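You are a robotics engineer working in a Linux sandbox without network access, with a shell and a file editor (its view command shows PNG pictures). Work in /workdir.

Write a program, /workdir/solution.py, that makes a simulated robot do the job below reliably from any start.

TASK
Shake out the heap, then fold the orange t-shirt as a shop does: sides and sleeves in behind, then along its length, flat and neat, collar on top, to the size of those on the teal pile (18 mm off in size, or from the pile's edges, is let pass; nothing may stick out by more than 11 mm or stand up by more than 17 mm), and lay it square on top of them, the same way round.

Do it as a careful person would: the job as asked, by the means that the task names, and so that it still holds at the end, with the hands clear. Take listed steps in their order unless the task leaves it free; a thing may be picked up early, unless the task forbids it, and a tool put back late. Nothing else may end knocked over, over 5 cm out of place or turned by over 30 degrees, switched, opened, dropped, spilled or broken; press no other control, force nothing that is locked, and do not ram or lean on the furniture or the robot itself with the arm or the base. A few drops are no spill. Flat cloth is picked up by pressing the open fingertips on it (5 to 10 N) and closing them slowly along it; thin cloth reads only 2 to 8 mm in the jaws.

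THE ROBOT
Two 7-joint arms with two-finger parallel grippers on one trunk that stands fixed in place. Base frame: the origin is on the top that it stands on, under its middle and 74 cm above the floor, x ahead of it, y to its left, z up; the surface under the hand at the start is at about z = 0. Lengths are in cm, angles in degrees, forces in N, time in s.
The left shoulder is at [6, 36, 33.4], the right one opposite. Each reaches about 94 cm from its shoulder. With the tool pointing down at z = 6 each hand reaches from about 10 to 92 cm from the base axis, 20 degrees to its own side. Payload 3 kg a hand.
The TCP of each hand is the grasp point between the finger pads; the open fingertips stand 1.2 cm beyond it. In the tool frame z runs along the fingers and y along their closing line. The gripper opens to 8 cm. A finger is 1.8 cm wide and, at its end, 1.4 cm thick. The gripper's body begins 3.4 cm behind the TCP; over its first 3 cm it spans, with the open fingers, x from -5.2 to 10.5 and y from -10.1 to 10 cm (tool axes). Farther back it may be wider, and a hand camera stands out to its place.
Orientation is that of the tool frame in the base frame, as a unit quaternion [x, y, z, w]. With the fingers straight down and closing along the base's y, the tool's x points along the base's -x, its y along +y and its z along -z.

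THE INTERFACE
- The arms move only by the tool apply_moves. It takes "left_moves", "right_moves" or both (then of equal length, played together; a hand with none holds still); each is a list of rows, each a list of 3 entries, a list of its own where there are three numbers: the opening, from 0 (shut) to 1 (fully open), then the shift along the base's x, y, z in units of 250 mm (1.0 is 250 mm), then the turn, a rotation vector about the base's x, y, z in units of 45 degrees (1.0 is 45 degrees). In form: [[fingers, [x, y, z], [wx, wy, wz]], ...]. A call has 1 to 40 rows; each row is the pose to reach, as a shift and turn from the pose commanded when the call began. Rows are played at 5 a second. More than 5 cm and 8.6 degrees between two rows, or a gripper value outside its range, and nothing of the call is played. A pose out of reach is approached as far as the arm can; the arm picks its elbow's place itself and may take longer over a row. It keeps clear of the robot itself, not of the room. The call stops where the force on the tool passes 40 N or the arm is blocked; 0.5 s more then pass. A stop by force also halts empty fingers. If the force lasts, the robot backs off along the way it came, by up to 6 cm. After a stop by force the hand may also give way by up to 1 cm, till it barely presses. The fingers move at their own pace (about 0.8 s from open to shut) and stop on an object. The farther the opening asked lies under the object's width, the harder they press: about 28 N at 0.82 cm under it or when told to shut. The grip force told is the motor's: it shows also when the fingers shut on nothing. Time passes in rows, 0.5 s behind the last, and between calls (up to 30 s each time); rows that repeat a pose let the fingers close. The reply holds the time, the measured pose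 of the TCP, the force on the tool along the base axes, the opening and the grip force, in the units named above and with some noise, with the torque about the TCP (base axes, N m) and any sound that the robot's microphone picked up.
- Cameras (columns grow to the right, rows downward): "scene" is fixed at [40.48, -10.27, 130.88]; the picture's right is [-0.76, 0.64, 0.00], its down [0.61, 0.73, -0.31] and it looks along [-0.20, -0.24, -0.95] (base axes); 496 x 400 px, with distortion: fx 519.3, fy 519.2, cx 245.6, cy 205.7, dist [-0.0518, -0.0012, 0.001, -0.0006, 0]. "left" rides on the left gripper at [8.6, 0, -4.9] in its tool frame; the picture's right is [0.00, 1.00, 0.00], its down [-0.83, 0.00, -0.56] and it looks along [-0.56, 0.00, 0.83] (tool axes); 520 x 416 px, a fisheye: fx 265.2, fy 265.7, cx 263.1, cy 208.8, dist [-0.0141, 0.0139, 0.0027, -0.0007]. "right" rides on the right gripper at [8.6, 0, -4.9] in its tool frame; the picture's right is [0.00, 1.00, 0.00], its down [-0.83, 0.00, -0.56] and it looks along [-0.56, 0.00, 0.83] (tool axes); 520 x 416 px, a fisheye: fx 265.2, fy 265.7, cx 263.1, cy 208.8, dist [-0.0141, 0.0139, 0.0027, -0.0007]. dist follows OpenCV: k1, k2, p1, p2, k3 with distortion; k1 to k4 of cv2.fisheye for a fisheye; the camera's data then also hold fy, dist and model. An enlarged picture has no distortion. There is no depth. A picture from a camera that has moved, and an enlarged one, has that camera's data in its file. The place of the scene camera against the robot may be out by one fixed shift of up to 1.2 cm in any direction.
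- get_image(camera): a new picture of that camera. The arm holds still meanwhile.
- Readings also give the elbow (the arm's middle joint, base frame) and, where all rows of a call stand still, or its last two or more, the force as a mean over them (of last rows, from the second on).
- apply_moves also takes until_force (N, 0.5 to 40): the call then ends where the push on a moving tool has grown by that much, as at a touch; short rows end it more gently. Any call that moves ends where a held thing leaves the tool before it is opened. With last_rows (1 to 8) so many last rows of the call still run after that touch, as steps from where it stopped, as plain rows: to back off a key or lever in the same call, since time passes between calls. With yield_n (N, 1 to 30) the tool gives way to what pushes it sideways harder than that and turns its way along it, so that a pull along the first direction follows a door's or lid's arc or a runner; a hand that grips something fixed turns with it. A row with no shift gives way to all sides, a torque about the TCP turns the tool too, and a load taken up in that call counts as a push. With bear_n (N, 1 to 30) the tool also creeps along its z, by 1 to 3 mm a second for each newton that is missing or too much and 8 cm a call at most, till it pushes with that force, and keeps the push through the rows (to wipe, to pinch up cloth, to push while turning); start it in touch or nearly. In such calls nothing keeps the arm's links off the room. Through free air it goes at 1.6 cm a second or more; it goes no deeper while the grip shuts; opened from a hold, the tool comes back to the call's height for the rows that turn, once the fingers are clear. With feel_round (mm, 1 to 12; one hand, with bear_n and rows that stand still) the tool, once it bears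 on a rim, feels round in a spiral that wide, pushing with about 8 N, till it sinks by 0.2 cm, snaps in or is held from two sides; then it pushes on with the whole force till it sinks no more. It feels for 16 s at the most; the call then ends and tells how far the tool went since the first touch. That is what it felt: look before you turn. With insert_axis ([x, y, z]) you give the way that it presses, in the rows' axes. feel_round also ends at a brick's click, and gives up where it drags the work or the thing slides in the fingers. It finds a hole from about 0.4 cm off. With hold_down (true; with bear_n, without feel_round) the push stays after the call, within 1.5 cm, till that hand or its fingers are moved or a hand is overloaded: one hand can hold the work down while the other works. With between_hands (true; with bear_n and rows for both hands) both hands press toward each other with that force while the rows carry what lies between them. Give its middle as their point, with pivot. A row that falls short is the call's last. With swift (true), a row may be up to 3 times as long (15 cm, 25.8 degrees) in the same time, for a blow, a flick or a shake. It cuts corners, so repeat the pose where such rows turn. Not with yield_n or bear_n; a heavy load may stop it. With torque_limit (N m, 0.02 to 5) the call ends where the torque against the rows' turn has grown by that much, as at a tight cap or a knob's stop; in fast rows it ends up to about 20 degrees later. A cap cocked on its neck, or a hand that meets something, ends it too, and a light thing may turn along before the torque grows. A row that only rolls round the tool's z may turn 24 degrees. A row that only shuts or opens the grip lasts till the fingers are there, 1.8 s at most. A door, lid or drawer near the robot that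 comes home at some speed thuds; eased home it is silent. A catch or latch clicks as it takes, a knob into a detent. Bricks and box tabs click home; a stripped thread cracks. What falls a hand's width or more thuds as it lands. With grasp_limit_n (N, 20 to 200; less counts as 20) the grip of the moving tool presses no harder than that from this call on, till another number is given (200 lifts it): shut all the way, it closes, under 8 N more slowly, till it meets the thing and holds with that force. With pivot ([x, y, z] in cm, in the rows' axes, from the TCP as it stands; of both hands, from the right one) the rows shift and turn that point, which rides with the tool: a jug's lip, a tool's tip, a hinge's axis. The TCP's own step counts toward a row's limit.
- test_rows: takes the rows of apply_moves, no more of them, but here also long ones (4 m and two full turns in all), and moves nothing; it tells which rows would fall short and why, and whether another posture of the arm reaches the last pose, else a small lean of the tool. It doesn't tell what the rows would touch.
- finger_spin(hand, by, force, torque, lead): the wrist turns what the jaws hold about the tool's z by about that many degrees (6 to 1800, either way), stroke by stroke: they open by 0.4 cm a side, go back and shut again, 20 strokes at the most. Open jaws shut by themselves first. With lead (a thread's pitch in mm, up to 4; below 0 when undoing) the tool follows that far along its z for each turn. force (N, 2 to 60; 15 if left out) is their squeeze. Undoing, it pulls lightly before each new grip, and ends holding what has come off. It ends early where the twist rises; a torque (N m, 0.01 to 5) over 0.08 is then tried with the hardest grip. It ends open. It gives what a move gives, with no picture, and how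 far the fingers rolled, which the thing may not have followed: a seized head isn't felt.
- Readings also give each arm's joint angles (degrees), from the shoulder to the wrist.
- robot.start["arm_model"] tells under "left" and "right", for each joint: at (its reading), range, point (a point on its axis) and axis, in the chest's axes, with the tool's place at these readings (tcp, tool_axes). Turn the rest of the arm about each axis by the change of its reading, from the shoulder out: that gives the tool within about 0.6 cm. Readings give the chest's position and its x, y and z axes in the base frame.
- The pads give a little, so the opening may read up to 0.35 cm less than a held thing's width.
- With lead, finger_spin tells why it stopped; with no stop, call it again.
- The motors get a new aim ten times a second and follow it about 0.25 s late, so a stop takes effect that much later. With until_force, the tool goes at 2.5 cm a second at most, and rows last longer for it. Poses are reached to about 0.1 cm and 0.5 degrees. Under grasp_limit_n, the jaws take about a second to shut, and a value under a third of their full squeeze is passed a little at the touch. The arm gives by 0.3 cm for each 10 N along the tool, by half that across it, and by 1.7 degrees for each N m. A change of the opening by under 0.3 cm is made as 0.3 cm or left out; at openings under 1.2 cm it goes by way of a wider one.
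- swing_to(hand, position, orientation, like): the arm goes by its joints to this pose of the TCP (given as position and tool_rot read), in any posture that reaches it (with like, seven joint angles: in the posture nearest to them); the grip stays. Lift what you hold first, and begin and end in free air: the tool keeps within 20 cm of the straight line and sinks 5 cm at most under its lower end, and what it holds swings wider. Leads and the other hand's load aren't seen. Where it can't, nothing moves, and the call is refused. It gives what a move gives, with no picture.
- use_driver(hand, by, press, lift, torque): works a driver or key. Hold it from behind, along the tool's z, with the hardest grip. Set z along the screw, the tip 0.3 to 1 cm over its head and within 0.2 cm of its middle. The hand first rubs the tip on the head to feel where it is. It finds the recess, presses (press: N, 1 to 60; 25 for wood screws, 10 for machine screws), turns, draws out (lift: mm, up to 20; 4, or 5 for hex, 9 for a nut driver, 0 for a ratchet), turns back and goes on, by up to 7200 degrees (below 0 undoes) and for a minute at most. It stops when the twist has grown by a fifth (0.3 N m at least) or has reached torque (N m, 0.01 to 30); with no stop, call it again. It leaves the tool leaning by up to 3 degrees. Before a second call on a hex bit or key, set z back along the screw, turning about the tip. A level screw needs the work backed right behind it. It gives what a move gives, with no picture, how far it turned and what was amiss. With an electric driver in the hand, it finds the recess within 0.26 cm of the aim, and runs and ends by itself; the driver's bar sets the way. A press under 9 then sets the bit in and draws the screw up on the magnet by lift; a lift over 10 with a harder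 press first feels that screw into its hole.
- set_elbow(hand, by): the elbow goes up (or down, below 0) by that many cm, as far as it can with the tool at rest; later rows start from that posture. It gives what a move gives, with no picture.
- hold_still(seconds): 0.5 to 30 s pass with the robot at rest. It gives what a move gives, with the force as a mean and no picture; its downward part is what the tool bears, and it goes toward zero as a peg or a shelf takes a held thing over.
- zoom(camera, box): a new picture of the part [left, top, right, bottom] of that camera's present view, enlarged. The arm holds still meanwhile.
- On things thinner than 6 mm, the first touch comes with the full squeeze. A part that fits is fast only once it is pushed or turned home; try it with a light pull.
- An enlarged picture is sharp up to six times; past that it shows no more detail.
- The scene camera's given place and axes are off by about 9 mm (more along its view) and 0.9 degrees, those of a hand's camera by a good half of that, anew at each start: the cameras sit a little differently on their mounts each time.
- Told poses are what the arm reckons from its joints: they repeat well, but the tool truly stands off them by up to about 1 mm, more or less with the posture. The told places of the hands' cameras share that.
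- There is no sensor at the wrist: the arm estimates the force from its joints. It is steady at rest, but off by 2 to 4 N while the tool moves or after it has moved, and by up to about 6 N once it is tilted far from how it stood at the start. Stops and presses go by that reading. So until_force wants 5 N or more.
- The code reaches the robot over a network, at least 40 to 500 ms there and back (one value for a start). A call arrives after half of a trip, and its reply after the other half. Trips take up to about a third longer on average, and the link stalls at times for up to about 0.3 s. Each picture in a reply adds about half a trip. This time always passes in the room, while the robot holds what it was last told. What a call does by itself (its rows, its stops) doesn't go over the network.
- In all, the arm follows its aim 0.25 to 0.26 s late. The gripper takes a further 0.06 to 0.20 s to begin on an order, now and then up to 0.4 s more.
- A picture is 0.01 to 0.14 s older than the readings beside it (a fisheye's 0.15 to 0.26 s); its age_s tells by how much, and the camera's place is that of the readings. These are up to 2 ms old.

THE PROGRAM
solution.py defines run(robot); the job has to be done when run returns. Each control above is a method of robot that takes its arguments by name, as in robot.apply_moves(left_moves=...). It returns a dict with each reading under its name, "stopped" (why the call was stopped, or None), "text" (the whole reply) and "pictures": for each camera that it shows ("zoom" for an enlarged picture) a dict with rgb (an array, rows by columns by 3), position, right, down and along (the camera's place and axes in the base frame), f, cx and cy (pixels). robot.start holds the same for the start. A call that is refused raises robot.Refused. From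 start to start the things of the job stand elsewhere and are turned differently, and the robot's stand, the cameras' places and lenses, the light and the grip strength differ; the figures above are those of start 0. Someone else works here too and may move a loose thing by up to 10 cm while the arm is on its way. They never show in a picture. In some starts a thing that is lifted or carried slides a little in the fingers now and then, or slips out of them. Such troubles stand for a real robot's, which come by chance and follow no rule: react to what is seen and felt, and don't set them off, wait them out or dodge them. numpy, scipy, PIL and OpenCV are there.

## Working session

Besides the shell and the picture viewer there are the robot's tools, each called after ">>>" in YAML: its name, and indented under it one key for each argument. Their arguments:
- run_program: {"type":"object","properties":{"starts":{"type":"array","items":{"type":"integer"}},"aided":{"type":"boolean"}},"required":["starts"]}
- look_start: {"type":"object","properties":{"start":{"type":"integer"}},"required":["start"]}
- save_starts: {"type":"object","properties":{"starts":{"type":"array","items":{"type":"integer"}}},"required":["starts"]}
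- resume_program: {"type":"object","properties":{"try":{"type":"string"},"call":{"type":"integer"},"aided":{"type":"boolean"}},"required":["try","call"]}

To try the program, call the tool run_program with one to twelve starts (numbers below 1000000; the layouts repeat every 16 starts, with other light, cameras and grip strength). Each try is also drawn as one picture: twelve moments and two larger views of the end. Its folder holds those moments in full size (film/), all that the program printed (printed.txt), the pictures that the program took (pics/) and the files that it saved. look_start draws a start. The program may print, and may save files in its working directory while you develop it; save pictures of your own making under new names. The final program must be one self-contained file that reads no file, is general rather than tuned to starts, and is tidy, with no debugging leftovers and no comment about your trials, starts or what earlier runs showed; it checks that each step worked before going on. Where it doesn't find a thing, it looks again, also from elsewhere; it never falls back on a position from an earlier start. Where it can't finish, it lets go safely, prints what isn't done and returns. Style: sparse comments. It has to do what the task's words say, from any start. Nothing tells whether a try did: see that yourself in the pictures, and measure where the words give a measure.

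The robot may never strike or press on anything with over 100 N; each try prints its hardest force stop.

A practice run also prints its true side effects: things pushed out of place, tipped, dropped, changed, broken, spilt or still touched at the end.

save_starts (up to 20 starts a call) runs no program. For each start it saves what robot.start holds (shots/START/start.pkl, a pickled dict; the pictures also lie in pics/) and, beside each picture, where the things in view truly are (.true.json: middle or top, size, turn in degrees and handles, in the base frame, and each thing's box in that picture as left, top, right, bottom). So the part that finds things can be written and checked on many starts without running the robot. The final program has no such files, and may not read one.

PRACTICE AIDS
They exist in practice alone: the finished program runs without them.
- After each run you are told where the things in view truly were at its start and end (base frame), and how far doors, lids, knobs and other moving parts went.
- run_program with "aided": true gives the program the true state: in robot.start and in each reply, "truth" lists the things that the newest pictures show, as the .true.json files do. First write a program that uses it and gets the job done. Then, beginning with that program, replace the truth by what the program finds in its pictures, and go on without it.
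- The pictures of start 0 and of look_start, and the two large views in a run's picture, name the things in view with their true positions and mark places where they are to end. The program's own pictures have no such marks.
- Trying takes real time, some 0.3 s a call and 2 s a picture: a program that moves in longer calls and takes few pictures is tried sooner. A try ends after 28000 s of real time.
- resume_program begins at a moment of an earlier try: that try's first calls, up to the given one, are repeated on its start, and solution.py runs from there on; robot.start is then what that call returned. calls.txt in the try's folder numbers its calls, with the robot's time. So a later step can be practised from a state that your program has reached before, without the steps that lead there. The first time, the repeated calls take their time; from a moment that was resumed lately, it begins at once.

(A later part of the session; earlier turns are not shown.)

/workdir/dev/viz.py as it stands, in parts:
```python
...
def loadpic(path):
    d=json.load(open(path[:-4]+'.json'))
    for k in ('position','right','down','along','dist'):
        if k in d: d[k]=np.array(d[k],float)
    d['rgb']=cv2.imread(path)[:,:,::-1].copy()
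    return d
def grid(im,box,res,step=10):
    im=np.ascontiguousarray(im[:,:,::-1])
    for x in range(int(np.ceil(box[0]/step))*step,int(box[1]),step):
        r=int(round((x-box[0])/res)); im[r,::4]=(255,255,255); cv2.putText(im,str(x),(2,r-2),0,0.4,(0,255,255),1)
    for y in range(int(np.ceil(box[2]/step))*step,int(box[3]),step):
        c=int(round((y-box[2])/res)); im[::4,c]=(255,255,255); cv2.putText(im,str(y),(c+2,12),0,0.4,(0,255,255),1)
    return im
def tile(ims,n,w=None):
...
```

View /workdir/pics/a.png

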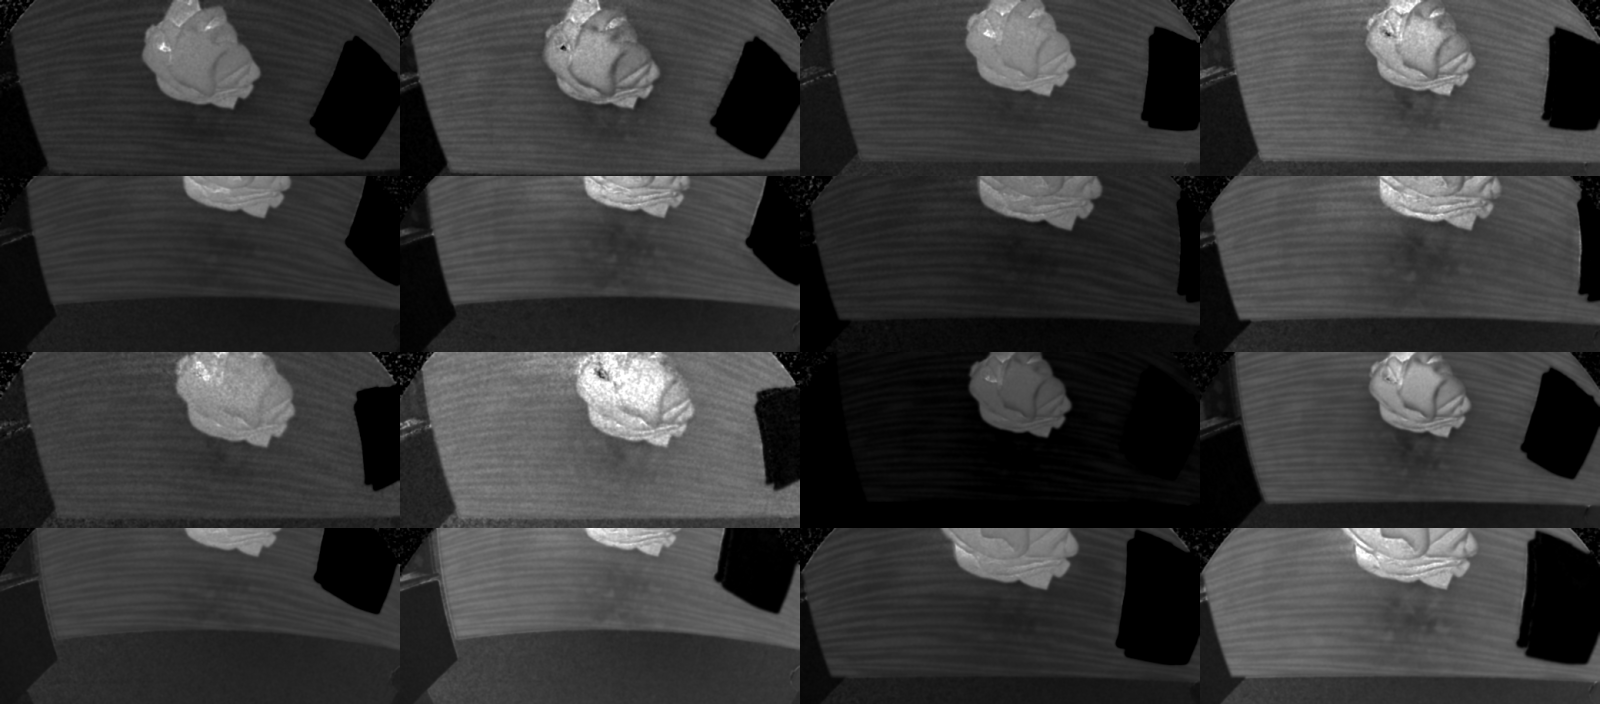

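```bash
cd /workdir; cat > dev/base.py <<'E'
import numpy as np
import cv2
from scipy import ndimage, optimize
from scipy.spatial.transform import Rotation as Rot

HANDS = ("left", "right")
OTHER = {"left": "right", "right": "left"}
SIDE = {"left": 1, "right": -1}
SHOULDER = {"left": np.array([6.0, 36.0, 33.4]), "right": np.array([6.0, -36.0, 33.4])}
DOWN = Rot.from_quat([0, 1, 0, 0])
TIP = 1.24
WRIST_NEAR, WRIST_FAR = 25.0, 69.5
BOX = (-6.0, 66.0, -96.0, 80.0)
RES = 0.2


def unit(v):
    v = np.asarray(v, float)
    return v / max(np.linalg.norm(v), 1e-9)


def at(xy, z):
    return np.array([xy[0], xy[1], z], float)


def heading(v):
    return np.degrees(np.arctan2(v[1], v[0]))


def tool(yaw=0.0, lean=0.0):
    """Fingers down, closing across `yaw`; a positive lean swings them toward the camera's side."""
    return Rot.from_euler("z", yaw, degrees=True) * Rot.from_euler("y", lean, degrees=True) * DOWN


def wrist_gap(hand, pos, rot):
    axis = rot.apply([0, 0, 1])
    v = SHOULDER[hand] - (pos - 20.7 * axis)
    along = np.sum(v * axis, -1)
    return np.hypot(np.sqrt(np.maximum(np.sum(v * v, -1) - along**2, 0)) - 8.8, along)


def eased(hand, pos, rot):
    """The least lean toward or away from the shoulder that keeps the wrist in reach."""
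    gap = wrist_gap(hand, pos, rot)
    if WRIST_NEAR <= gap <= WRIST_FAR:
        return rot
    out = pos - SHOULDER[hand]
    axis = unit([out[1], -out[0], 0]) * (1 if gap > WRIST_FAR else -1)
    turns = Rot.from_rotvec(np.arange(0, 80, 0.5)[:, None] * axis, degrees=True) * rot
    gaps = wrist_gap(hand, pos, turns)
    return turns[int(np.argmin(np.maximum(0, np.maximum(gaps - WRIST_FAR, WRIST_NEAR - gaps))))]


class Arms:
    def __init__(self, robot):
        self.robot = robot
        self.last = robot.start
        self.pos, self.rot, self.aim = {}, {}, {}
        self.sync()
        self.grip = {h: min(1.0, robot.start[h + "_opening"] / 8) * (robot.start[h + "_grip_force"] < 5) for h in HANDS}

    def sync(self, hands=HANDS):
        for h in hands:
            self.pos[h] = np.array(self.last[h + "_position"], float)
            self.rot[h] = Rot.from_quat(self.last[h + "_tool_rot"])
            t = self.rot[h] * DOWN.inv()
            yaw, lean, _ = t.as_euler("ZYX", degrees=True)
            low = -150 if h == "left" else -60
            self.aim.setdefault(h, np.array([(yaw - low + 90) % 360 + low - 90, lean]))

    def play(self, paths, **kw):
        n = max(len(p) for p in paths.values())
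        paths = {h: list(p) + [p[-1]] * (n - len(p)) for h, p in paths.items()}
        for i in range(0, n, 40):
            args = {}
            for h, path in paths.items():
                args[h + "_moves"] = [[float(g), ((p - self.pos[h]) / 25).tolist(),
                                       ((r * self.rot[h].inv()).as_rotvec(degrees=True) / 45).tolist()]
                                      for p, r, g in path[i:i + 40]]
            self.last = self.robot.apply_moves(**args, **kw)
            for h, path in paths.items():
                p, r, g = path[i:i + 40][-1]
                self.pos[h], self.rot[h], self.grip[h] = np.array(p, float), r, g
            if self.last["stopped"] or "out of reach" in self.last["text"]:
                self.sync(paths)
                say(self.last, "SHORT", True)
                return False
        return True

    def plan(self, ways, step, turn):
        """ways: for each hand equally many (position, (yaw, lean), grip); None keeps a value."""
        state = {h: (self.pos[h], self.aim[h], self.grip[h]) for h in ways}
        off = {h: (self.rot[h] * eased(h, self.pos[h], tool(*self.aim[h])).inv()).as_rotvec() for h in ways}
        rows = {h: [] for h in ways}
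        for k in range(len(next(iter(ways.values())))):
            legs = {}
            for h in ways:
                new = (list(ways[h][k]) + [None, None])[:3]
                new = [a if b is None else np.array(b, float) for a, b in zip(state[h], new)]
                legs[h], state[h] = (state[h], new), new

            def pose(h, t):
                (p0, a0, _), (p1, a1, g) = legs[h]
                p = p0 + (p1 - p0) * t
                return p, Rot.from_rotvec(off[h] * (1 - t) * (k == 0)) * eased(h, p, tool(*(a0 + (a1 - a0) * t))), float(g)

            ts = np.linspace(0, 1, 33)
            cost = np.full(32, 1e-6)
            for h in ways:
                fine = [pose(h, t) for t in ts]
                cost = np.maximum(cost, [max(np.linalg.norm(b[0] - a[0]) / step, np.degrees((b[1] * a[1].inv()).magnitude()) / turn)
                                         for a, b in zip(fine, fine[1:])])
            total = np.r_[0, np.cumsum(cost)]
            n = int(np.ceil(total[-1]))
            for t in np.interp(np.arange(1, n + 1) / n * total[-1], total, ts):
                for h in ways:
                    rows[h].append(pose(h, t))
        return rows, {h: state[h][1] for h in ways}

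    def go(self, step=4.5, turn=7.5, **ways):
        rows, aim = self.plan(ways, step, turn)
        self.aim.update(aim)
        return self.play(rows, **({"swift": True} if step > 5 or turn > 8.6 else {}))

    def pinch(self, hands, force=7, rows=4):
        paths = {h: [(self.pos[h], self.rot[h], self.grip[h])] * 2 +
                 [(self.pos[h], self.rot[h], self.grip[h] * (1 - k / rows)) for k in range(1, rows + 1)] for h in hands}
        self.play(paths, bear_n=force)
        self.sync(hands)


def project(pic, pts):
    d = np.asarray(pts, float) - pic["position"]
    x, y, z = d @ pic["right"], d @ pic["down"], d @ pic["along"]
    k = pic.get("dist")
    if pic.get("model") == "fisheye":
        r = np.hypot(x, y) + 1e-9
        t = np.arctan2(r, z)
        s = t * (1 + k[0] * t**2 + k[1] * t**4 + k[2] * t**6 + k[3] * t**8) / r
        u, v, bad = x * s, y * s, t > 1.05
    else:
        bad = z < 1e-3
        z = np.where(bad, 1, z)
        u, v = x / z, y / z
    return np.where(bad[..., None], -1e4, np.stack([pic["f"] * u + pic["cx"], pic.get("fy", pic["f"]) * v + pic["cy"]], -1))


def plane(box, res, z=0.0):
    X, Y = np.meshgrid(np.arange(box[0], box[1], res), np.arange(box[2], box[3], res), indexing="ij")
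    return np.stack([X, Y, np.full_like(X, z)], -1)


def sample(pic, image, pts):
    uv = project(pic, pts).astype(np.float32)
    return cv2.remap(image, uv[..., 0], uv[..., 1], cv2.INTER_LINEAR)


def ortho(pic, box, res, z=0.0):
    return sample(pic, pic["rgb"], plane(box, res, z))


def hues(pic):
    log = np.log(cv2.GaussianBlur(pic["rgb"].astype(np.float32), (0, 0), 0.8) + 3)
    return np.dstack([log[..., 0] - log[..., 1], log[..., 1] - log[..., 2], log[..., 0]])


def wood_hue(pic):
    h = sample(pic, hues(pic), plane((-5, 50, -85, 70), 0.5)).reshape(-1, 3)
    h = h[(h[:, 2] > 3.5) & (h[:, 1] > 0.12) & (h[:, 0] > -0.1)]
    h = h[h[:, 0] < np.percentile(h[:, 0], 25) + 0.1]
    return np.median(h[:, :2], 0)


def orange(pic, wood):
    h = hues(pic)
    return np.where((h[..., 1] > wood[1] - 0.08) & (h[..., 2] > 2.3), h[..., 0] - wood[0], 0).astype(np.float32)


def biggest(mask):
    lab, n = ndimage.label(mask)
    return lab == 1 + np.argmax(np.bincount(lab.ravel())[1:]) if n else mask
E
cat > dev/dbg.py <<'E'

import pickle, time
T0 = time.time()
LOG = open("log.txt", "w")
def log(*a):
    print(*[np.round(x, 1).tolist() if isinstance(x, np.ndarray) else round(float(x), 2) if isinstance(x, (float, np.floating)) else x for x in a], file=LOG, flush=True)
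def say(r, tag="", loud=False):
    extra = [l for l in r["text"].split("\n") if not l.startswith(("left_", "right_", "time_s", "chest", "left joints", "right joints"))]
    log(tag, "real %.0f sim %.1f" % (time.time() - T0, r["time_s"]), "L", np.array(r["left_position"]), r["left_opening"], r["left_force"][2], "R", np.array(r["right_position"]), r["right_opening"], r["right_force"][2], r["stopped"] or "", extra or "")
    if loud: log("    joints", r["left_joint angles"], r["right_joint angles"])
def truth(r, show=True):
    for t in r.get("truth", []) if not isinstance(r.get("truth"), dict) else r["truth"].get("things", []):
        if "orange" in t["name"]:
            c = np.array(t["own_corners"] + [t["neck"]])
            if show: log("   truth", c, "open", t["lies_open"], "top", t["top_z"])
            return t
def variant(robot, n):
    return int(round(robot.start["left_position"][0] * 100)) % n
E
cat > dev/exp1.py <<'E'

def shake(A, hands, amp=(0, 0, 6), n=2):
    amp = np.array(amp, float)
    A.play({h: [(A.pos[h] + amp * s, A.rot[h], 0) for s in [-1, 1] * n + [0]] for h in hands}, swift=True)

def shot(A, h):
    r = A.robot.get_image(camera=h)
    A.truth = truth(r)
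    return r["pictures"][h]

def flat_points(pic, wood, z=0.5):
    P = plane(BOX, RES, z)
    m = sample(pic, orange(pic, wood), P) > 0.15
    m = biggest(ndimage.binary_opening(m, iterations=2))
    return P[m][:, :2]

def hang_length(pic, wood, pos):
    v = unit((pos - pic["position"])[:2]); u = np.array([-v[1], v[0], 0])
    S, Z = np.meshgrid(np.arange(-25, 25, RES), np.arange(0, pos[2], RES))
    P = at(pos, 0) + S[..., None] * u + Z[..., None] * np.array([0, 0, 1])
    m = biggest(ndimage.binary_opening(sample(pic, orange(pic, wood), P) > 0.15, iterations=2))
    return pos[2] - Z[m].min()

def run(robot):
    A = Arms(robot)
    A.go(left=[([42, 55, 45], (0, 15))], right=[([36, -45, 35], (0, 20))])
    pics = {h: shot(A, h) for h in HANDS}
    wood = {h: wood_hue(pics[h]) for h in HANDS}
    pts = flat_points(pics["right"], wood["right"])
    c = pts.mean(0)
    d = unit([1, 0.55]); tip = pts[np.argmax(pts @ d)]
    q = tip - 1.2 * d
    log("tip", tip)
    A.go(right=[(at(q + 3 * d, 12), (heading(d), 10), 0.5), (at(q, 4),), (at(q, 2),)])
    A.pinch(["right"]); say(A.last, "pinch")
    h = "right"
    for it in range(3):
        o = OTHER[h]; s = SIDE[o]
        y0 = 36 if h == "right" else 16
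        hold = np.array([38, y0 - 14 * s, 70.0])
        watch = ([40, y0 + 30 * s, 42], (-90 * s, -38), 1)
        A.go(**{h: [(at(A.pos[h] * 0.5 + hold * 0.5 if it else A.pos[h] + [4, 0, 0], 62), (45 * -SIDE[h], 0)), (hold, (90 * s, 0))],
                o: [(A.pos[o] + [0, 5 * s, 15 * (it > 0)],), watch]})
        shake(A, [h]); say(A.last, "lifted")
        L = hang_length(shot(A, o), wood[o], A.pos[h]); log("length", L)
        A.go(**{h: [([38, y0, L + 3],), ([38, y0 - 30 * s, max(L - 24, 12)],)]}); say(A.last, "tail")
        A.go(**{o: [([38, y0 + 4 * s, 22], (-90 * s, 0), 0.6)]})
        pts = flat_points(shot(A, o), wood[o])
        far = pts[pts[:, 1] * s > (pts[:, 1] * s).max() - 1.0].mean(0)
        near = pts[np.linalg.norm(pts - far, axis=1) < 5].mean(0)
        q = far + 1.5 * unit(near - far)
        log("tip", far, q)
        A.go(**{o: [(at(q, 5),), (at(q, 2),)]})
        A.pinch([o]); say(A.last, "pinch")
        shot(A, o)
        if L > 48 or it == 2: break
        A.go(**{h: [(None, None, 1)]})
        h = o
    span = L + 1
    A.go(left=[([40, 40, 40], (-90, 0)), ([40, 30 + span / 2, 45],)], right=[([40, 5, 40], (90, 0)), ([40, 30 - span / 2, 45],)]); say(A.last, "stretch", True)
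    shake(A, HANDS)
    shot(A, "left")
    A.go(left=[([54, 64, 30],), ([27, 64, 5],)], right=[([54, 64 - span, 30],), ([20, 64 - span, 5],)]); say(A.last, "laid", True)
    A.go(left=[(None, None, 0.6)], right=[(None, None, 0.6)])
    A.go(left=[(A.pos["left"] + [3, 0, 15],), ([42, 38, 50], (0, 20), 1)], right=[(A.pos["right"] + [0, 0, 15],), ([35, -25, 35], (30, 0), 1)]); say(A.last, "look")
    shot(A, "left")
E
cat dev/base.py dev/dbg.py dev/exp1.py > solution.py
cat > dev/fake.py <<'E'
"""Dry run of solution.py against a stub that only checks row limits and reach."""
import sys, pickle, runpy, numpy as np, os
from scipy.spatial.transform import Rotation as Rot
class Fake:
    class Refused(Exception): pass
    def __init__(s, n=0):
        s.start = pickle.load(open(f'/workdir/shots/{n}/start.pkl','rb')); s.r = dict(s.start); s.t=0
    def apply_moves(s, **kw):
        r = dict(s.r); k = 3 if kw.get('swift') else 1
        for h in ('left','right'):
            rows = kw.get(h+'_moves')
            if not rows: continue
            assert len(rows) <= 40
            p=np.zeros(3); q=Rot.identity()
            for g,d,w in rows:
                d=np.array(d)*25; w=Rot.from_rotvec(np.array(w)*45,degrees=True)
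                assert 0<=g<=1 and np.linalg.norm(d-p)<=5*k and np.degrees((w*q.inv()).magnitude())<=8.6*k, (h,np.linalg.norm(d-p),np.degrees((w*q.inv()).magnitude()))
                p,q=d,w
            r[h+'_position']=(np.array(r[h+'_position'])+p).tolist(); r[h+'_tool_rot']=(q*Rot.from_quat(r[h+'_tool_rot'])).as_quat().tolist(); r[h+'_opening']=max(g*8,0.4)
            n=len(rows)
        r['time_s']+=n*0.2+0.8; s.r=r
        return r
    def get_image(s, camera): return s.r
    def hold_still(s, seconds): return s.r
E
cd /tmp && python3 - <<'E'
import sys; sys.path[:0]=['/workdir/dev','/workdir']
import solution as S, fake, numpy as np
S.hang_length=lambda *a: 45.
S.flat_points=lambda *a: np.random.rand(100,2)*5+[35,25]
S.run(fake.Fake()); print(open('log.txt').read()[-900:])
E
```

```text
 L [38.0, 46.0, 21.0] 0.4 0.0 R [40.0, -14.0, 42.0] 8.0 0.0  
tip [37.6, 25.6] [37.6, 27.1]
pinch real 0 sim 47.4 L [38.0, 46.0, 21.0] 0.4 0.0 R [37.6, 27.1, 2.0] 0.4 0.0  
lifted real 0 sim 55.2 L [40.0, 66.0, 42.0] 8.0 0.0 R [38.0, 22.0, 70.0] 0.4 0.0  
length 45.0
tail real 0 sim 59.2 L [40.0, 66.0, 42.0] 8.0 0.0 R [38.0, 6.0, 21.0] 0.4 0.0  
tip [37.1, 29.4] [37.3, 27.9]
pinch real 0 sim 65.6 L [37.3, 27.9, 2.0] 0.4 0.0 R [38.0, 6.0, 21.0] 0.4 0.0  
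stretch real 0 sim 69.0 L [40.0, 53.0, 45.0] 0.4 0.0 R [40.0, 7.0, 45.0] 0.4 0.0  
    joints [30.2, 18.8, 4.9, 99.6, -1.8, 61.6, 35.6] [6.2, -56.6, -23.6, 163.3, -20.5, 72.2, -0.7]
laid real 0 sim 74.8 L [27.0, 64.0, 5.0] 0.4 0.0 R [20.0, 18.0, 5.0] 0.4 0.0  
    joints [30.2, 18.8, 4.9, 99.6, -1.8, 61.6, 35.6] [6.2, -56.6, -23.6, 163.3, -20.5, 72.2, -0.7]
look real 0 sim 80.0 L [42.0, 38.0, 50.0] 8.0 0.0 R [35.0, -25.0, 35.0] 8.0 0.0  
```

>>> run_program:
  starts: [0,3,6,9]
  aided: true

```text
start 0: the program ran to its end; ended at 60 s after 21 calls; force stops 0; side effects: none; picture: runs/009_start0/film.png
truly, at the start (base frame, cm): orange t-shirt middle [26.2, -45.4, 3.6], its own corners (two of the hem, then the upper outer ends) [[26.6, -38.1, 0.3], [28.3, -46.6, 2.0], [16.1, -47.0, 0.1], [33.9, -40.0, 0.1]], the middle of its top edge [21.4, -54.7, 0.3], 17% lying open; folded teal t-shirt middle [32.2, -9.6, 3.1], turned 72.0 degrees; folded teal t-shirt middle [31.2, -9.7, 1.0], turned 69.0 degrees
truly, at the end (base frame, cm): orange t-shirt middle [32.1, 32.6, 0.6], its own corners (two of the hem, then the upper outer ends) [[39.4, 37.2, 1.0], [21.5, 60.3, 0.4], [51.2, 44.1, 0.1], [19.2, 10.3, 0.6]], the middle of its top edge [44.6, 18.2, 0.2], 65% lying open; folded teal t-shirt middle [32.2, -9.6, 3.1], turned 72.0 degrees; folded teal t-shirt middle [31.2, -9.7, 1.0], turned 69.0 degrees

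start 3: the program ran to its end; ended at 52 s after 21 calls; force stops 0; side effects: none; picture: runs/009_start3/film.png
truly, at the start (base frame, cm): orange t-shirt middle [26.2, -45.4, 3.6], its own corners (two of the hem, then the upper outer ends) [[26.6, -38.1, 0.3], [28.3, -46.6, 2.0], [16.1, -47.0, 0.1], [33.9, -40.0, 0.1]], the middle of its top edge [21.4, -54.7, 0.3], 17% lying open; folded teal t-shirt middle [33.7, -15.7, 3.1], turned 91.0 degrees; folded teal t-shirt middle [32.9, -16.2, 1.0], turned 88.0 degrees
truly, at the end (base frame, cm): orange t-shirt middle [37.9, 6.7, 2.4], its own corners (two of the hem, then the upper outer ends) [[46.1, 3.1, 0.6], [34.1, 8.6, 0.2], [41.0, 4.9, 0.1], [20.8, 10.5, 0.1]], the middle of its top edge [46.6, 10.7, 3.5], 23% lying open; folded teal t-shirt middle [33.7, -15.7, 3.1], turned 91.0 degrees; folded teal t-shirt middle [32.9, -16.2, 1.0], turned 88.0 degrees

start 6: the program ran to its end; ended at 58 s after 21 calls; force stops 0; side effects: none; picture: runs/009_start6/film.png
truly, at the start (base frame, cm): orange t-shirt middle [26.2, -45.4, 3.6], its own corners (two of the hem, then the upper outer ends) [[26.6, -38.1, 0.3], [28.3, -46.6, 2.0], [16.1, -47.0, 0.1], [33.9, -40.0, 0.1]], the middle of its top edge [21.4, -54.7, 0.3], 17% lying open; folded teal t-shirt middle [32.5, -4.5, 3.1], turned 107.0 degrees; folded teal t-shirt middle [31.5, -5.8, 1.0], turned 104.0 degrees
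truly, at the end (base frame, cm): orange t-shirt middle [32.3, 36.5, 0.6], its own corners (two of the hem, then the upper outer ends) [[40.4, 39.9, 0.7], [26.7, 67.2, 0.2], [54.4, 42.7, -2.8], [18.2, 16.6, 1.7]], the middle of its top edge [42.0, 19.7, 0.2], 67% lying open; folded teal t-shirt middle [32.5, -4.5, 3.1], turned 107.0 degrees; folded teal t-shirt middle [31.5, -5.8, 1.0], turned 104.0 degrees

start 9: the program ran to its end; ended at 54 s after 21 calls; force stops 0; side effects: none; picture: runs/009_start9/film.png
truly, at the start (base frame, cm): orange t-shirt middle [26.2, -45.4, 3.6], its own corners (two of the hem, then the upper outer ends) [[26.6, -38.1, 0.3], [28.3, -46.6, 2.0], [16.1, -47.0, 0.1], [33.9, -40.0, 0.1]], the middle of its top edge [21.4, -54.7, 0.3], 17% lying open; folded teal t-shirt middle [27.8, -6.1, 3.1], turned 111.0 degrees; folded teal t-shirt middle [27.0, -7.2, 1.0], turned 108.0 degrees
truly, at the end (base frame, cm): orange t-shirt middle [30.8, 28.9, 0.8], its own corners (two of the hem, then the upper outer ends) [[38.7, 33.5, 0.7], [17.9, 55.8, 1.1], [53.1, 40.7, 0.6], [19.6, 10.5, 1.9]], the middle of its top edge [42.8, 15.1, 0.2], 60% lying open; folded teal t-shirt middle [27.8, -6.1, 3.1], turned 111.0 degrees; folded teal t-shirt middle [27.0, -7.2, 1.0], turned 108.0 degrees
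```

```bash
cd /workdir; for s in 0 3 6 9; do echo == $s; cut -c1-250 runs/009_start$s/log.txt; done
```

```text
== 0
   truth [[26.6, -38.1, 0.3], [28.3, -46.6, 2.0], [16.1, -47.0, 0.1], [33.9, -40.0, 0.1], [21.4, -54.7, 0.3]] open 0.17 top 13.2
   truth [[26.6, -38.1, 0.3], [28.3, -46.6, 2.0], [16.1, -47.0, 0.1], [33.9, -40.0, 0.1], [21.4, -54.7, 0.3]] open 0.17 top 13.2
tip [35.8, -39.8]
pinch real 65 sim 14.2 L [42.0, 55.0, 45.0] 8.0 0.4 R [34.7, -40.4, 1.5] 0.4 7.3  
SHORT real 136 sim 23.9 L [40.0, 66.0, 42.0] 8.0 -1.0 R [38.0, 22.0, 73.7] 0.37 1.3  ['right hand out of reach, approached as far as the arm can: row 2 (row 2: the arm is stretched; short by 2.3 cm and 0.0 degrees)']
    joints [43.7, -32.5, -80.4, 108.0, 0.5, 98.8, -119.1] [55.4, 28.5, 15.4, 25.2, -10.5, 96.1, -26.7]
lifted real 136 sim 23.9 L [40.0, 66.0, 42.0] 8.0 -1.0 R [38.0, 22.0, 73.7] 0.37 1.3  ['right hand out of reach, approached as far as the arm can: row 2 (row 2: the arm is stretched; short by 2.3 cm and 0.0 degrees)']
   truth [[42.9, 21.5, 39.1], [32.4, 21.2, 21.6], [39.1, 18.9, 23.0], [38.2, 22.2, 72.4], [45.2, 22.8, 45.9]] open 0.11 top 74.3
length 51.87
tail real 170 sim 29.5 L [40.0, 66.0, 42.0] 8.0 -0.1 R [37.9, 6.0, 27.8] 0.37 2.5  
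   truth [[42.3, 18.4, 0.8], [33.9, 34.1, 0.2], [38.8, 28.8, 0.4], [37.9, 5.7, 26.5], [40.8, 5.2, 0.2]] open 0.24 top 27.9
tip [34.0, 33.9] [33.5, 32.4]
pinch real 245 sim 42.5 L [33.4, 32.5, 1.6] 0.43 7.0 R [38.0, 6.0, 27.8] 0.37 0.9  
   truth [[42.3, 18.4, 0.8], [33.8, 34.2, 0.1], [38.8, 28.8, 0.4], [37.9, 5.7, 26.5], [40.7, 5.2, 0.2]] open 0.23 top 27.9
stretch real 274 sim 46.2 L [40.0, 56.4, 44.8] 0.37 -0.8 R [39.9, 3.7, 44.9] 0.37 -1.2  
    joints [22.5, -41.3, -39.8, 129.4, -24.9, 85.4, -97.4] [44.0, -7.4, 5.1, 109.7, 0.7, 77.7, -41.3]
   truth [[43.5, 34.2, 26.0], [40.6, 57.6, 42.4], [39.2, 41.6, 10.6], [39.9, 3.5, 43.6], [41.2, 15.1, 19.0]] open 0.17 top 45.1
laid real 310 sim 52.1 L [27.0, 63.9, 4.8] 0.4 0.6 R [20.0, 11.2, 4.9] 0.37 0.4  
    joints [75.1, -16.7, -141.1, 159.1, -54.1, 12.9, -103.9] [65.2, 23.4, 7.1, 137.5, -8.8, 19.5, -10.2]
look real 328 sim 59.2 L [42.0, 38.1, 49.9] 7.97 0.5 R [35.0, -24.9, 34.9] 7.97 0.3  
   truth [[39.4, 37.2, 1.0], [21.5, 60.3, 0.4], [51.2, 44.1, 0.1], [19.2, 10.3, 0.6], [44.6, 18.2, 0.2]] open 0.65 top 2.9
== 3
   truth [[26.6, -38.1, 0.3], [28.3, -46.6, 2.0], [16.1, -47.0, 0.1], [33.9, -40.0, 0.1], [21.4, -54.7, 0.3]] open 0.17 top 13.2
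   truth [[26.6, -38.1, 0.3], [28.3, -46.6, 2.0], [16.1, -47.0, 0.1], [33.9, -40.0, 0.1], [21.4, -54.7, 0.3]] open 0.17 top 13.2
tip [36.2, -39.2]
pinch real 68 sim 13.8 L [42.0, 55.0, 45.0] 8.01 -3.0 R [35.1, -39.8, 1.5] 0.32 7.2  
SHORT real 135 sim 23.1 L [40.0, 66.0, 42.0] 8.01 -1.9 R [38.0, 21.9, 73.5] 0.31 -1.0  ['right hand out of reach, approached as far as the arm can: row 2 (row 2: the arm is stretched; short by 2.4 cm and 0.0 degrees)']
    joints [48.0, -46.1, -77.5, 107.7, -9.0, 99.7, -108.7] [43.8, 30.2, 45.9, 27.5, -30.8, 96.9, -22.8]
lifted real 135 sim 23.1 L [40.0, 66.0, 42.0] 8.01 -1.9 R [38.0, 21.9, 73.5] 0.31 -1.0  ['right hand out of reach, approached as far as the arm can: row 2 (row 2: the arm is stretched; short by 2.4 cm and 0.0 degrees)']
   truth [[42.7, 23.7, 35.9], [32.8, 19.7, 18.6], [39.8, 20.1, 20.6], [37.3, 23.4, 71.3], [46.3, 24.4, 44.7]] open 0.11 top 73.9
length 53.7
tail real 162 sim 27.6 L [40.0, 66.0, 42.0] 8.01 -2.2 R [38.0, 6.0, 29.6] 0.31 1.2  
   truth [[40.2, 17.4, 1.4], [34.6, 33.1, 0.2], [39.7, 31.5, 0.1], [37.0, 6.8, 27.1], [42.3, 6.6, 0.5]] open 0.24 top 29.4
tip [33.8, 32.7] [33.8, 31.2]
pinch real 208 sim 35.4 L [33.7, 31.2, 1.6] 0.0 8.2 R [38.0, 6.0, 29.6] 0.31 0.2  
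   truth [[40.0, 17.9, 1.5], [31.9, 32.8, 0.2], [37.5, 32.0, 0.1], [37.0, 6.8, 27.1], [43.1, 7.3, 0.6]] open 0.25 top 29.4
stretch real 234 sim 39.6 L [39.9, 57.3, 44.8] 0.0 -1.0 R [40.0, 2.7, 45.0] 0.31 0.4  
    joints [31.3, -46.5, -45.3, 128.1, -31.1, 88.9, -92.8] [-2.2, -13.1, 46.1, 111.0, 9.6, 78.2, -48.9]
   truth [[42.9, -1.7, 7.4], [35.6, 9.5, 0.2], [42.1, 4.6, 0.1], [39.1, 3.4, 42.3], [47.3, -2.5, 16.4]] open 0.12 top 44.8
laid real 278 sim 45.4 L [26.9, 64.0, 4.8] 0.0 -0.9 R [20.0, 9.2, 4.9] 0.31 1.7  
    joints [56.6, -24.6, -125.4, 156.9, -68.7, 21.5, -94.4] [31.0, 27.8, 35.7, 138.5, -42.2, 23.9, 13.0]
look real 290 sim 51.3 L [42.0, 38.0, 49.8] 8.01 -2.3 R [34.9, -25.0, 34.9] 7.97 1.2  
   truth [[46.1, 3.1, 0.6], [34.1, 8.6, 0.2], [41.0, 4.9, 0.1], [20.8, 10.5, 0.1], [46.6, 10.7, 3.5]] open 0.23 top 7.8
== 6
   truth [[26.6, -38.1, 0.3], [28.3, -46.6, 2.0], [16.1, -47.0, 0.1], [33.9, -40.0, 0.1], [21.4, -54.7, 0.3]] open 0.17 top 13.2
   truth [[26.6, -38.1, 0.3], [28.3, -46.6, 2.0], [16.1, -47.0, 0.1], [33.9, -40.0, 0.1], [21.4, -54.7, 0.3]] open 0.17 top 13.2
tip [36.8, -40.2]
pinch real 75 sim 15.2 L [42.1, 54.9, 45.0] 7.99 -0.6 R [35.7, -40.8, 1.4] 0.29 3.3  
SHORT real 139 sim 24.1 L [40.0, 66.0, 41.9] 7.99 0.0 R [37.9, 22.0, 73.6] 0.29 -1.3  ['right hand out of reach, approached as far as the arm can: row 2 (row 2: the arm is stretched; short by 2.3 cm and 0.0 degrees)']
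    joints [45.9, -39.5, -79.0, 108.0, -4.3, 98.8, -113.6] [45.9, 30.9, 43.5, 25.4, -30.1, 97.4, -23.3]
lifted real 139 sim 24.1 L [40.0, 66.0, 41.9] 7.99 0.0 R [37.9, 22.0, 73.6] 0.29 -1.3  ['right hand out of reach, approached as far as the arm can: row 2 (row 2: the arm is stretched; short by 2.3 cm and 0.0 degrees)']
   truth [[46.5, 23.8, 36.3], [30.2, 22.7, 18.6], [39.4, 19.5, 21.5], [38.2, 22.7, 71.0], [39.8, 12.4, 47.0]] open 0.12 top 73.8
length 54.95
tail real 170 sim 29.0 L [40.0, 66.0, 41.9] 7.99 -0.1 R [38.0, 6.0, 30.9] 0.29 -1.2  
   truth [[45.5, 17.5, 0.7], [33.9, 31.9, 0.2], [38.4, 22.9, 0.1], [37.6, 5.8, 28.2], [38.1, 6.0, 5.4]] open 0.22 top 30.6
tip [33.7, 31.7] [33.3, 30.2]
pinch real 241 sim 41.8 L [33.2, 30.2, 1.5] 0.43 8.3 R [38.0, 6.0, 30.9] 0.29 -1.0  
   truth [[45.5, 17.5, 0.7], [33.0, 32.0, 0.1], [38.4, 22.9, 0.1], [37.6, 5.8, 28.2], [38.1, 6.0, 5.4]] open 0.22 top 30.6
stretch real 274 sim 45.4 L [40.0, 58.0, 44.8] 0.41 -2.2 R [39.9, 2.1, 45.0] 0.29 -1.0  
    joints [28.9, -44.5, -44.9, 127.6, -29.5, 87.7, -95.2] [10.4, -11.7, 34.6, 111.8, 6.6, 77.9, -47.4]
   truth [[43.4, 33.6, 26.9], [40.0, 59.3, 42.9], [40.9, 40.7, 12.8], [40.4, 2.5, 43.2], [42.0, 14.5, 21.5]] open 0.18 top 44.9
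laid real 311 sim 50.9 L [26.9, 63.9, 4.8] 0.41 -1.1 R [20.1, 8.2, 5.1] 0.29 -0.2  
    joints [64.0, -20.8, -131.8, 157.8, -62.9, 17.2, -98.0] [39.7, 23.7, 27.4, 141.3, -32.8, 20.5, 5.9]
look real 328 sim 57.4 L [42.0, 38.0, 49.9] 7.99 -2.0 R [35.0, -25.0, 35.0] 7.99 0.5  
   truth [[40.4, 39.9, 0.7], [26.7, 67.2, 0.2], [54.4, 42.7, -2.8], [18.2, 16.6, 1.7], [42.0, 19.7, 0.2]] open 0.67 top 2.9
== 9
   truth [[26.6, -38.1, 0.3], [28.3, -46.6, 2.0], [16.1, -47.0, 0.1], [33.9, -40.0, 0.1], [21.4, -54.7, 0.3]] open 0.17 top 13.2
   truth [[26.6, -38.1, 0.3], [28.3, -46.6, 2.0], [16.1, -47.0, 0.1], [33.9, -40.0, 0.1], [21.4, -54.7, 0.3]] open 0.17 top 13.2
tip [35.8, -40.0]
pinch real 71 sim 15.1 L [42.0, 55.0, 44.9] 7.99 -0.2 R [34.6, -40.6, 1.6] 0.36 6.0  
SHORT real 141 sim 24.5 L [40.0, 66.0, 42.0] 7.99 -0.4 R [37.9, 21.9, 73.4] 0.36 -1.3  ['right hand out of reach, approached as far as the arm can: row 2 (row 2: the arm is stretched; short by 2.4 cm and 0.0 degrees)']
    joints [46.4, -41.5, -78.5, 108.0, -5.9, 99.1, -112.5] [52.1, 28.2, 23.3, 26.6, -15.5, 96.1, -25.5]
lifted real 141 sim 24.5 L [40.0, 66.0, 42.0] 7.99 -0.4 R [37.9, 21.9, 73.4] 0.36 -1.3  ['right hand out of reach, approached as far as the arm can: row 2 (row 2: the arm is stretched; short by 2.4 cm and 0.0 degrees)']
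   truth [[44.2, 18.7, 39.2], [32.4, 20.2, 21.7], [39.2, 15.7, 24.5], [38.5, 22.2, 72.0], [45.8, 18.9, 47.5]] open 0.11 top 74.2
length 51.23
tail real 177 sim 29.1 L [40.0, 66.0, 42.0] 7.99 -0.7 R [38.0, 5.9, 27.3] 0.36 0.0  
   truth [[43.4, 18.3, 1.1], [34.0, 31.4, 0.2], [40.0, 26.3, 0.3], [38.1, 5.6, 25.7], [41.6, 4.0, 1.2]] open 0.23 top 27.6
tip [34.1, 31.4] [33.7, 30.0]
pinch real 242 sim 37.4 L [33.6, 30.0, 1.6] 0.26 5.6 R [38.0, 6.0, 27.3] 0.36 -0.2  
   truth [[43.4, 18.3, 1.1], [33.7, 31.7, 0.1], [40.0, 26.3, 0.3], [38.1, 5.7, 25.7], [41.6, 4.0, 1.2]] open 0.22 top 27.6
stretch real 278 sim 41.2 L [39.9, 56.1, 44.8] 0.26 0.0 R [40.0, 3.9, 45.0] 0.36 -0.6  
    joints [27.5, -44.4, -42.1, 129.4, -28.0, 87.1, -94.0] [31.1, -7.3, 17.3, 109.1, 2.1, 77.9, -42.1]
   truth [[43.0, 31.2, 27.0], [40.1, 56.7, 42.5], [37.9, 37.9, 12.8], [40.1, 3.6, 43.7], [40.4, 12.4, 21.1]] open 0.17 top 45.5
laid real 319 sim 47.3 L [27.0, 63.8, 4.8] 0.26 -0.4 R [20.2, 12.0, 5.2] 0.36 -0.8  
    joints [67.0, -19.4, -134.4, 158.2, -61.1, 15.6, -99.2] [55.6, 24.7, 15.4, 135.8, -18.8, 21.2, -2.8]
look real 337 sim 53.6 L [42.0, 37.9, 49.9] 7.99 -0.5 R [35.0, -25.0, 35.0] 7.99 -0.3  
   truth [[38.7, 33.5, 0.7], [17.9, 55.8, 1.1], [53.1, 40.7, 0.6], [19.6, 10.5, 1.9], [42.8, 15.1, 0.2]] open 0.6 top 4.0
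```

```bash
cd /workdir; cat runs/009_start0/calls.txt | tr '\n' ';'; python3 - <<'E'
import sys; sys.path.insert(0,'/workdir/dev')
from viz import *
ims=[]
for s in (0,6,9):
    fs=sorted(glob.glob(f'runs/009_start{s}/pics/*.png'))
    fs=[f for f in fs if '000_' not in f]
    box=(5,62,0,72)
    ims+=[cv2.imread(fs[2]),cv2.imread(fs[3]),grid(ortho(loadpic(fs[-1]),box,0.138),box,0.138)]
cv2.imwrite('pics/a.png',tile(ims,3))
E
```

```text
1 3.5 s apply_moves;2 3.7 s get_image;3 4.0 s get_image;4 6.9 s apply_moves;5 14.2 s apply_moves;6 21.5 s apply_moves;7 23.9 s apply_moves;8 24.1 s get_image;9 29.5 s apply_moves;10 32.0 s apply_moves;11 32.2 s get_image;12 34.3 s apply_moves;13 42.5 s apply_moves;14 42.7 s get_image;15 46.2 s apply_moves;16 47.9 s apply_moves;17 48.1 s get_image;18 52.1 s apply_moves;19 53.7 s apply_moves;20 59.2 s apply_moves;21 59.4 s get_image;
```

View /workdir/pics/a.png

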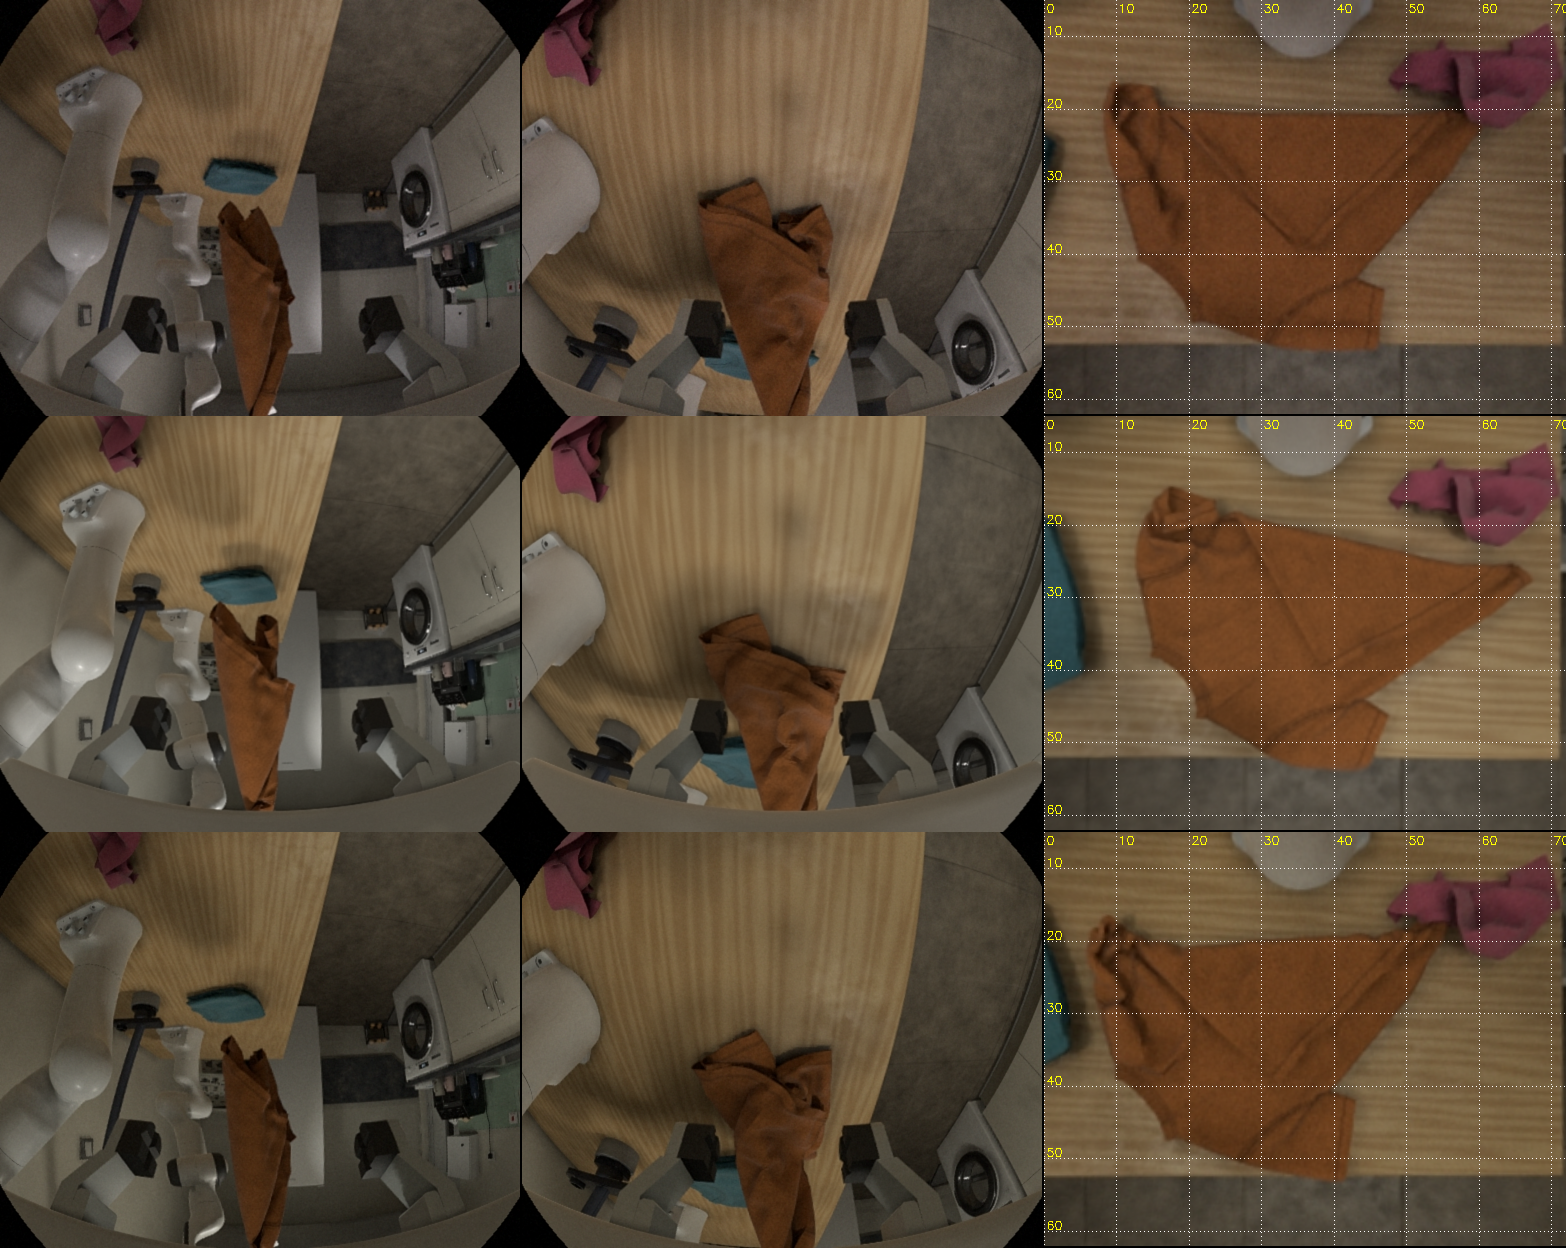

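```bash
cd /workdir; cat >> dev/base.py <<'E'


def zoom_on(robot, hand, pic, xy, half, z=0.5):
    uv = project(pic, np.array([[xy[0] + a, xy[1] + b, z] for a in (-half, half) for b in (-half, half)]))
    h, w = pic["rgb"].shape[:2]
    lo, hi = np.maximum(uv.min(0), 0), np.minimum(uv.max(0), [w - 1, h - 1])
    return robot.zoom(camera=hand, box=[int(v) for v in (*lo, *hi)])["pictures"]["zoom"]
E
python3 - <<'E'
s=open('/workdir/dev/exp1.py').read()
open('/workdir/dev/common.py','w').write(s[:s.index('def run(')])
E
cat > dev/exp2.py <<'E'
def run(robot):
    A = Arms(robot)
    pic = shot(A, "left")
    zoom_on(robot, "left", pic, (40, 21), 10)
    A.go(left=[([30, 62, 20], (-59, 0), 0.4), ([28.2, 63.5, 5],), ([28.2, 63.5, 1.9],)], right=[([45, 22, 20], (121, 0), 0.4), ([49, 28, 5],), ([49, 28, 1.9],)]); say(A.last, "down", True)
    A.pinch(HANDS, rows=1); say(A.last, "pinch")
    shot(A, "left"); shot(A, "right")
    span = np.linalg.norm((A.pos["left"] - A.pos["right"])[:2])
    A.go(left=[([42, 56, 48], (-90, 0))], right=[([42, 56 - span, 48], (90, 0))]); say(A.last, "up")
    shake(A, HANDS, (0, 0, 4)); say(A.last, "shake")
    shot(A, "left")
    A.go(left=[([58, 58, 38],), ([26, 58, 5],), ([24, 58, 3],)], right=[([58, 58 - span, 38],), ([26, 58 - span, 5],), ([22, 58 - span, 3],)]); say(A.last, "laid", True)
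    A.go(left=[(None, None, 0.4)], right=[(None, None, 0.4)])
    A.go(left=[(A.pos["left"] + [3, 0, 15],), ([44, 33, 48], (0, 22), 1)], right=[(A.pos["right"] + [0, 0, 15],), ([35, -25, 35], (30, 0), 1)]); say(A.last, "look")
    pic = shot(A, "left")
    zoom_on(robot, "left", pic, (34, 35), 27)
    zoom_on(robot, "left", pic, (37, 20), 10)
E
cat dev/base.py dev/dbg.py dev/common.py dev/exp2.py > solution.py
```

```text
(no output)
```

>>> resume_program:
  try: "runs/009_start6"
  call: 21
  aided: true

```text
start 6: the program ran to its end; ended at 86 s after 15 calls; force stops 0; side effects: none; picture: runs/010_start6/film.png
truly, at the start (base frame, cm): orange t-shirt middle [26.2, -45.4, 3.6], its own corners (two of the hem, then the upper outer ends) [[26.6, -38.1, 0.3], [28.3, -46.6, 2.0], [16.1, -47.0, 0.1], [33.9, -40.0, 0.1]], the middle of its top edge [21.4, -54.7, 0.3], 17% lying open; folded teal t-shirt middle [32.5, -4.5, 3.1], turned 107.0 degrees; folded teal t-shirt middle [31.5, -5.8, 1.0], turned 104.0 degrees
truly, at the end (base frame, cm): orange t-shirt middle [36.9, 34.1, 0.3], its own corners (two of the hem, then the upper outer ends) [[53.1, 56.4, -1.1], [24.1, 61.7, 0.8], [35.9, 23.8, 1.3], [53.7, 19.4, -5.6]], the middle of its top edge [31.0, 13.1, 0.2], 78% lying open; folded teal t-shirt middle [32.5, -4.5, 3.1], turned 107.0 degrees; folded teal t-shirt middle [31.5, -5.8, 1.0], turned 104.0 degrees
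```

```bash
cd /workdir; d=$(ls -d runs/* | tail -1); echo $d; cut -c1-220 $d/log.txt; ls $d/pics
```

```text
runs/010_start6
   truth [[40.4, 39.9, 0.7], [26.7, 67.2, 0.2], [54.4, 42.7, -2.8], [18.2, 16.6, 1.7], [42.0, 19.7, 0.2]] open 0.67 top 2.9
down real 295 sim 62.9 L [28.2, 63.6, 1.9] 3.19 -1.3 R [49.0, 27.9, 1.8] 3.24 0.1  
    joints [-14.2, 22.1, -23.1, 155.1, 61.9, 9.5, -156.4] [42.4, 70.0, 23.8, 57.5, -27.0, 57.6, -54.5]
pinch real 326 sim 68.9 L [28.2, 63.6, 1.6] 0.41 6.8 R [49.0, 28.1, 1.4] 0.32 6.9  
   truth [[40.6, 39.9, 0.7], [26.4, 67.0, 0.3], [54.6, 41.8, -2.8], [18.4, 16.3, 1.7], [42.7, 20.0, 0.2]] open 0.65 top 2.9
   truth [[40.6, 39.9, 0.7], [26.4, 67.0, 0.3], [54.6, 41.8, -2.8], [18.4, 16.3, 1.7], [42.7, 20.0, 0.2]] open 0.65 top 2.9
up real 364 sim 72.9 L [42.0, 55.9, 47.8] 0.4 -2.0 R [42.0, 14.7, 47.6] 0.32 -0.3  
shake real 378 sim 74.7 L [42.0, 56.0, 47.8] 0.4 0.4 R [42.0, 14.8, 47.7] 0.32 -1.2  
   truth [[40.8, 54.8, 15.0], [42.0, 59.8, 45.8], [44.2, 22.0, 32.6], [39.5, 19.6, 9.0], [40.5, 11.8, 36.3]] open 0.12 top 47.6
laid real 418 sim 79.4 L [24.0, 57.9, 2.8] 0.4 0.7 R [22.0, 16.7, 2.6] 0.32 0.2  
    joints [-2.5, 15.5, -36.0, 164.8, 41.6, 17.1, -169.8] [49.4, 35.3, 21.1, 123.5, -28.8, 26.2, 3.4]
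look real 432 sim 85.3 L [44.0, 32.9, 47.8] 7.99 -2.9 R [34.9, -25.1, 34.6] 7.99 0.1  
   truth [[53.1, 56.4, -1.1], [24.1, 61.7, 0.8], [35.9, 23.8, 1.3], [53.7, 19.4, -5.6], [31.0, 13.1, 0.2]] open 0.78 top 2.5
030_left.json
030_left.png
031_left.json
031_left.png
032_zoom.json
032_zoom.png
037_left.json
037_left.png
038_right.json
038_right.png
042_left.json
042_left.png
047_left.json
047_left.png
048_zoom.json
048_zoom.png
049_zoom.json
049_zoom.png
```

```bash
cd /workdir; python3 - <<'E'
import sys; sys.path.insert(0,'/workdir/dev')
from viz import *
d='runs/010_start6/pics/'
box=(5,62,5,67)
ims=[cv2.imread(d+f) for f in ('032_zoom.png','037_left.png','038_right.png','049_zoom.png')]+[grid(ortho(loadpic(d+'048_zoom.png'),box,0.11),box,0.11),cv2.imread(d+'042_left.png')]
cv2.imwrite('pics/a.png',tile(ims,3))
E
```

```text
(no output)
```

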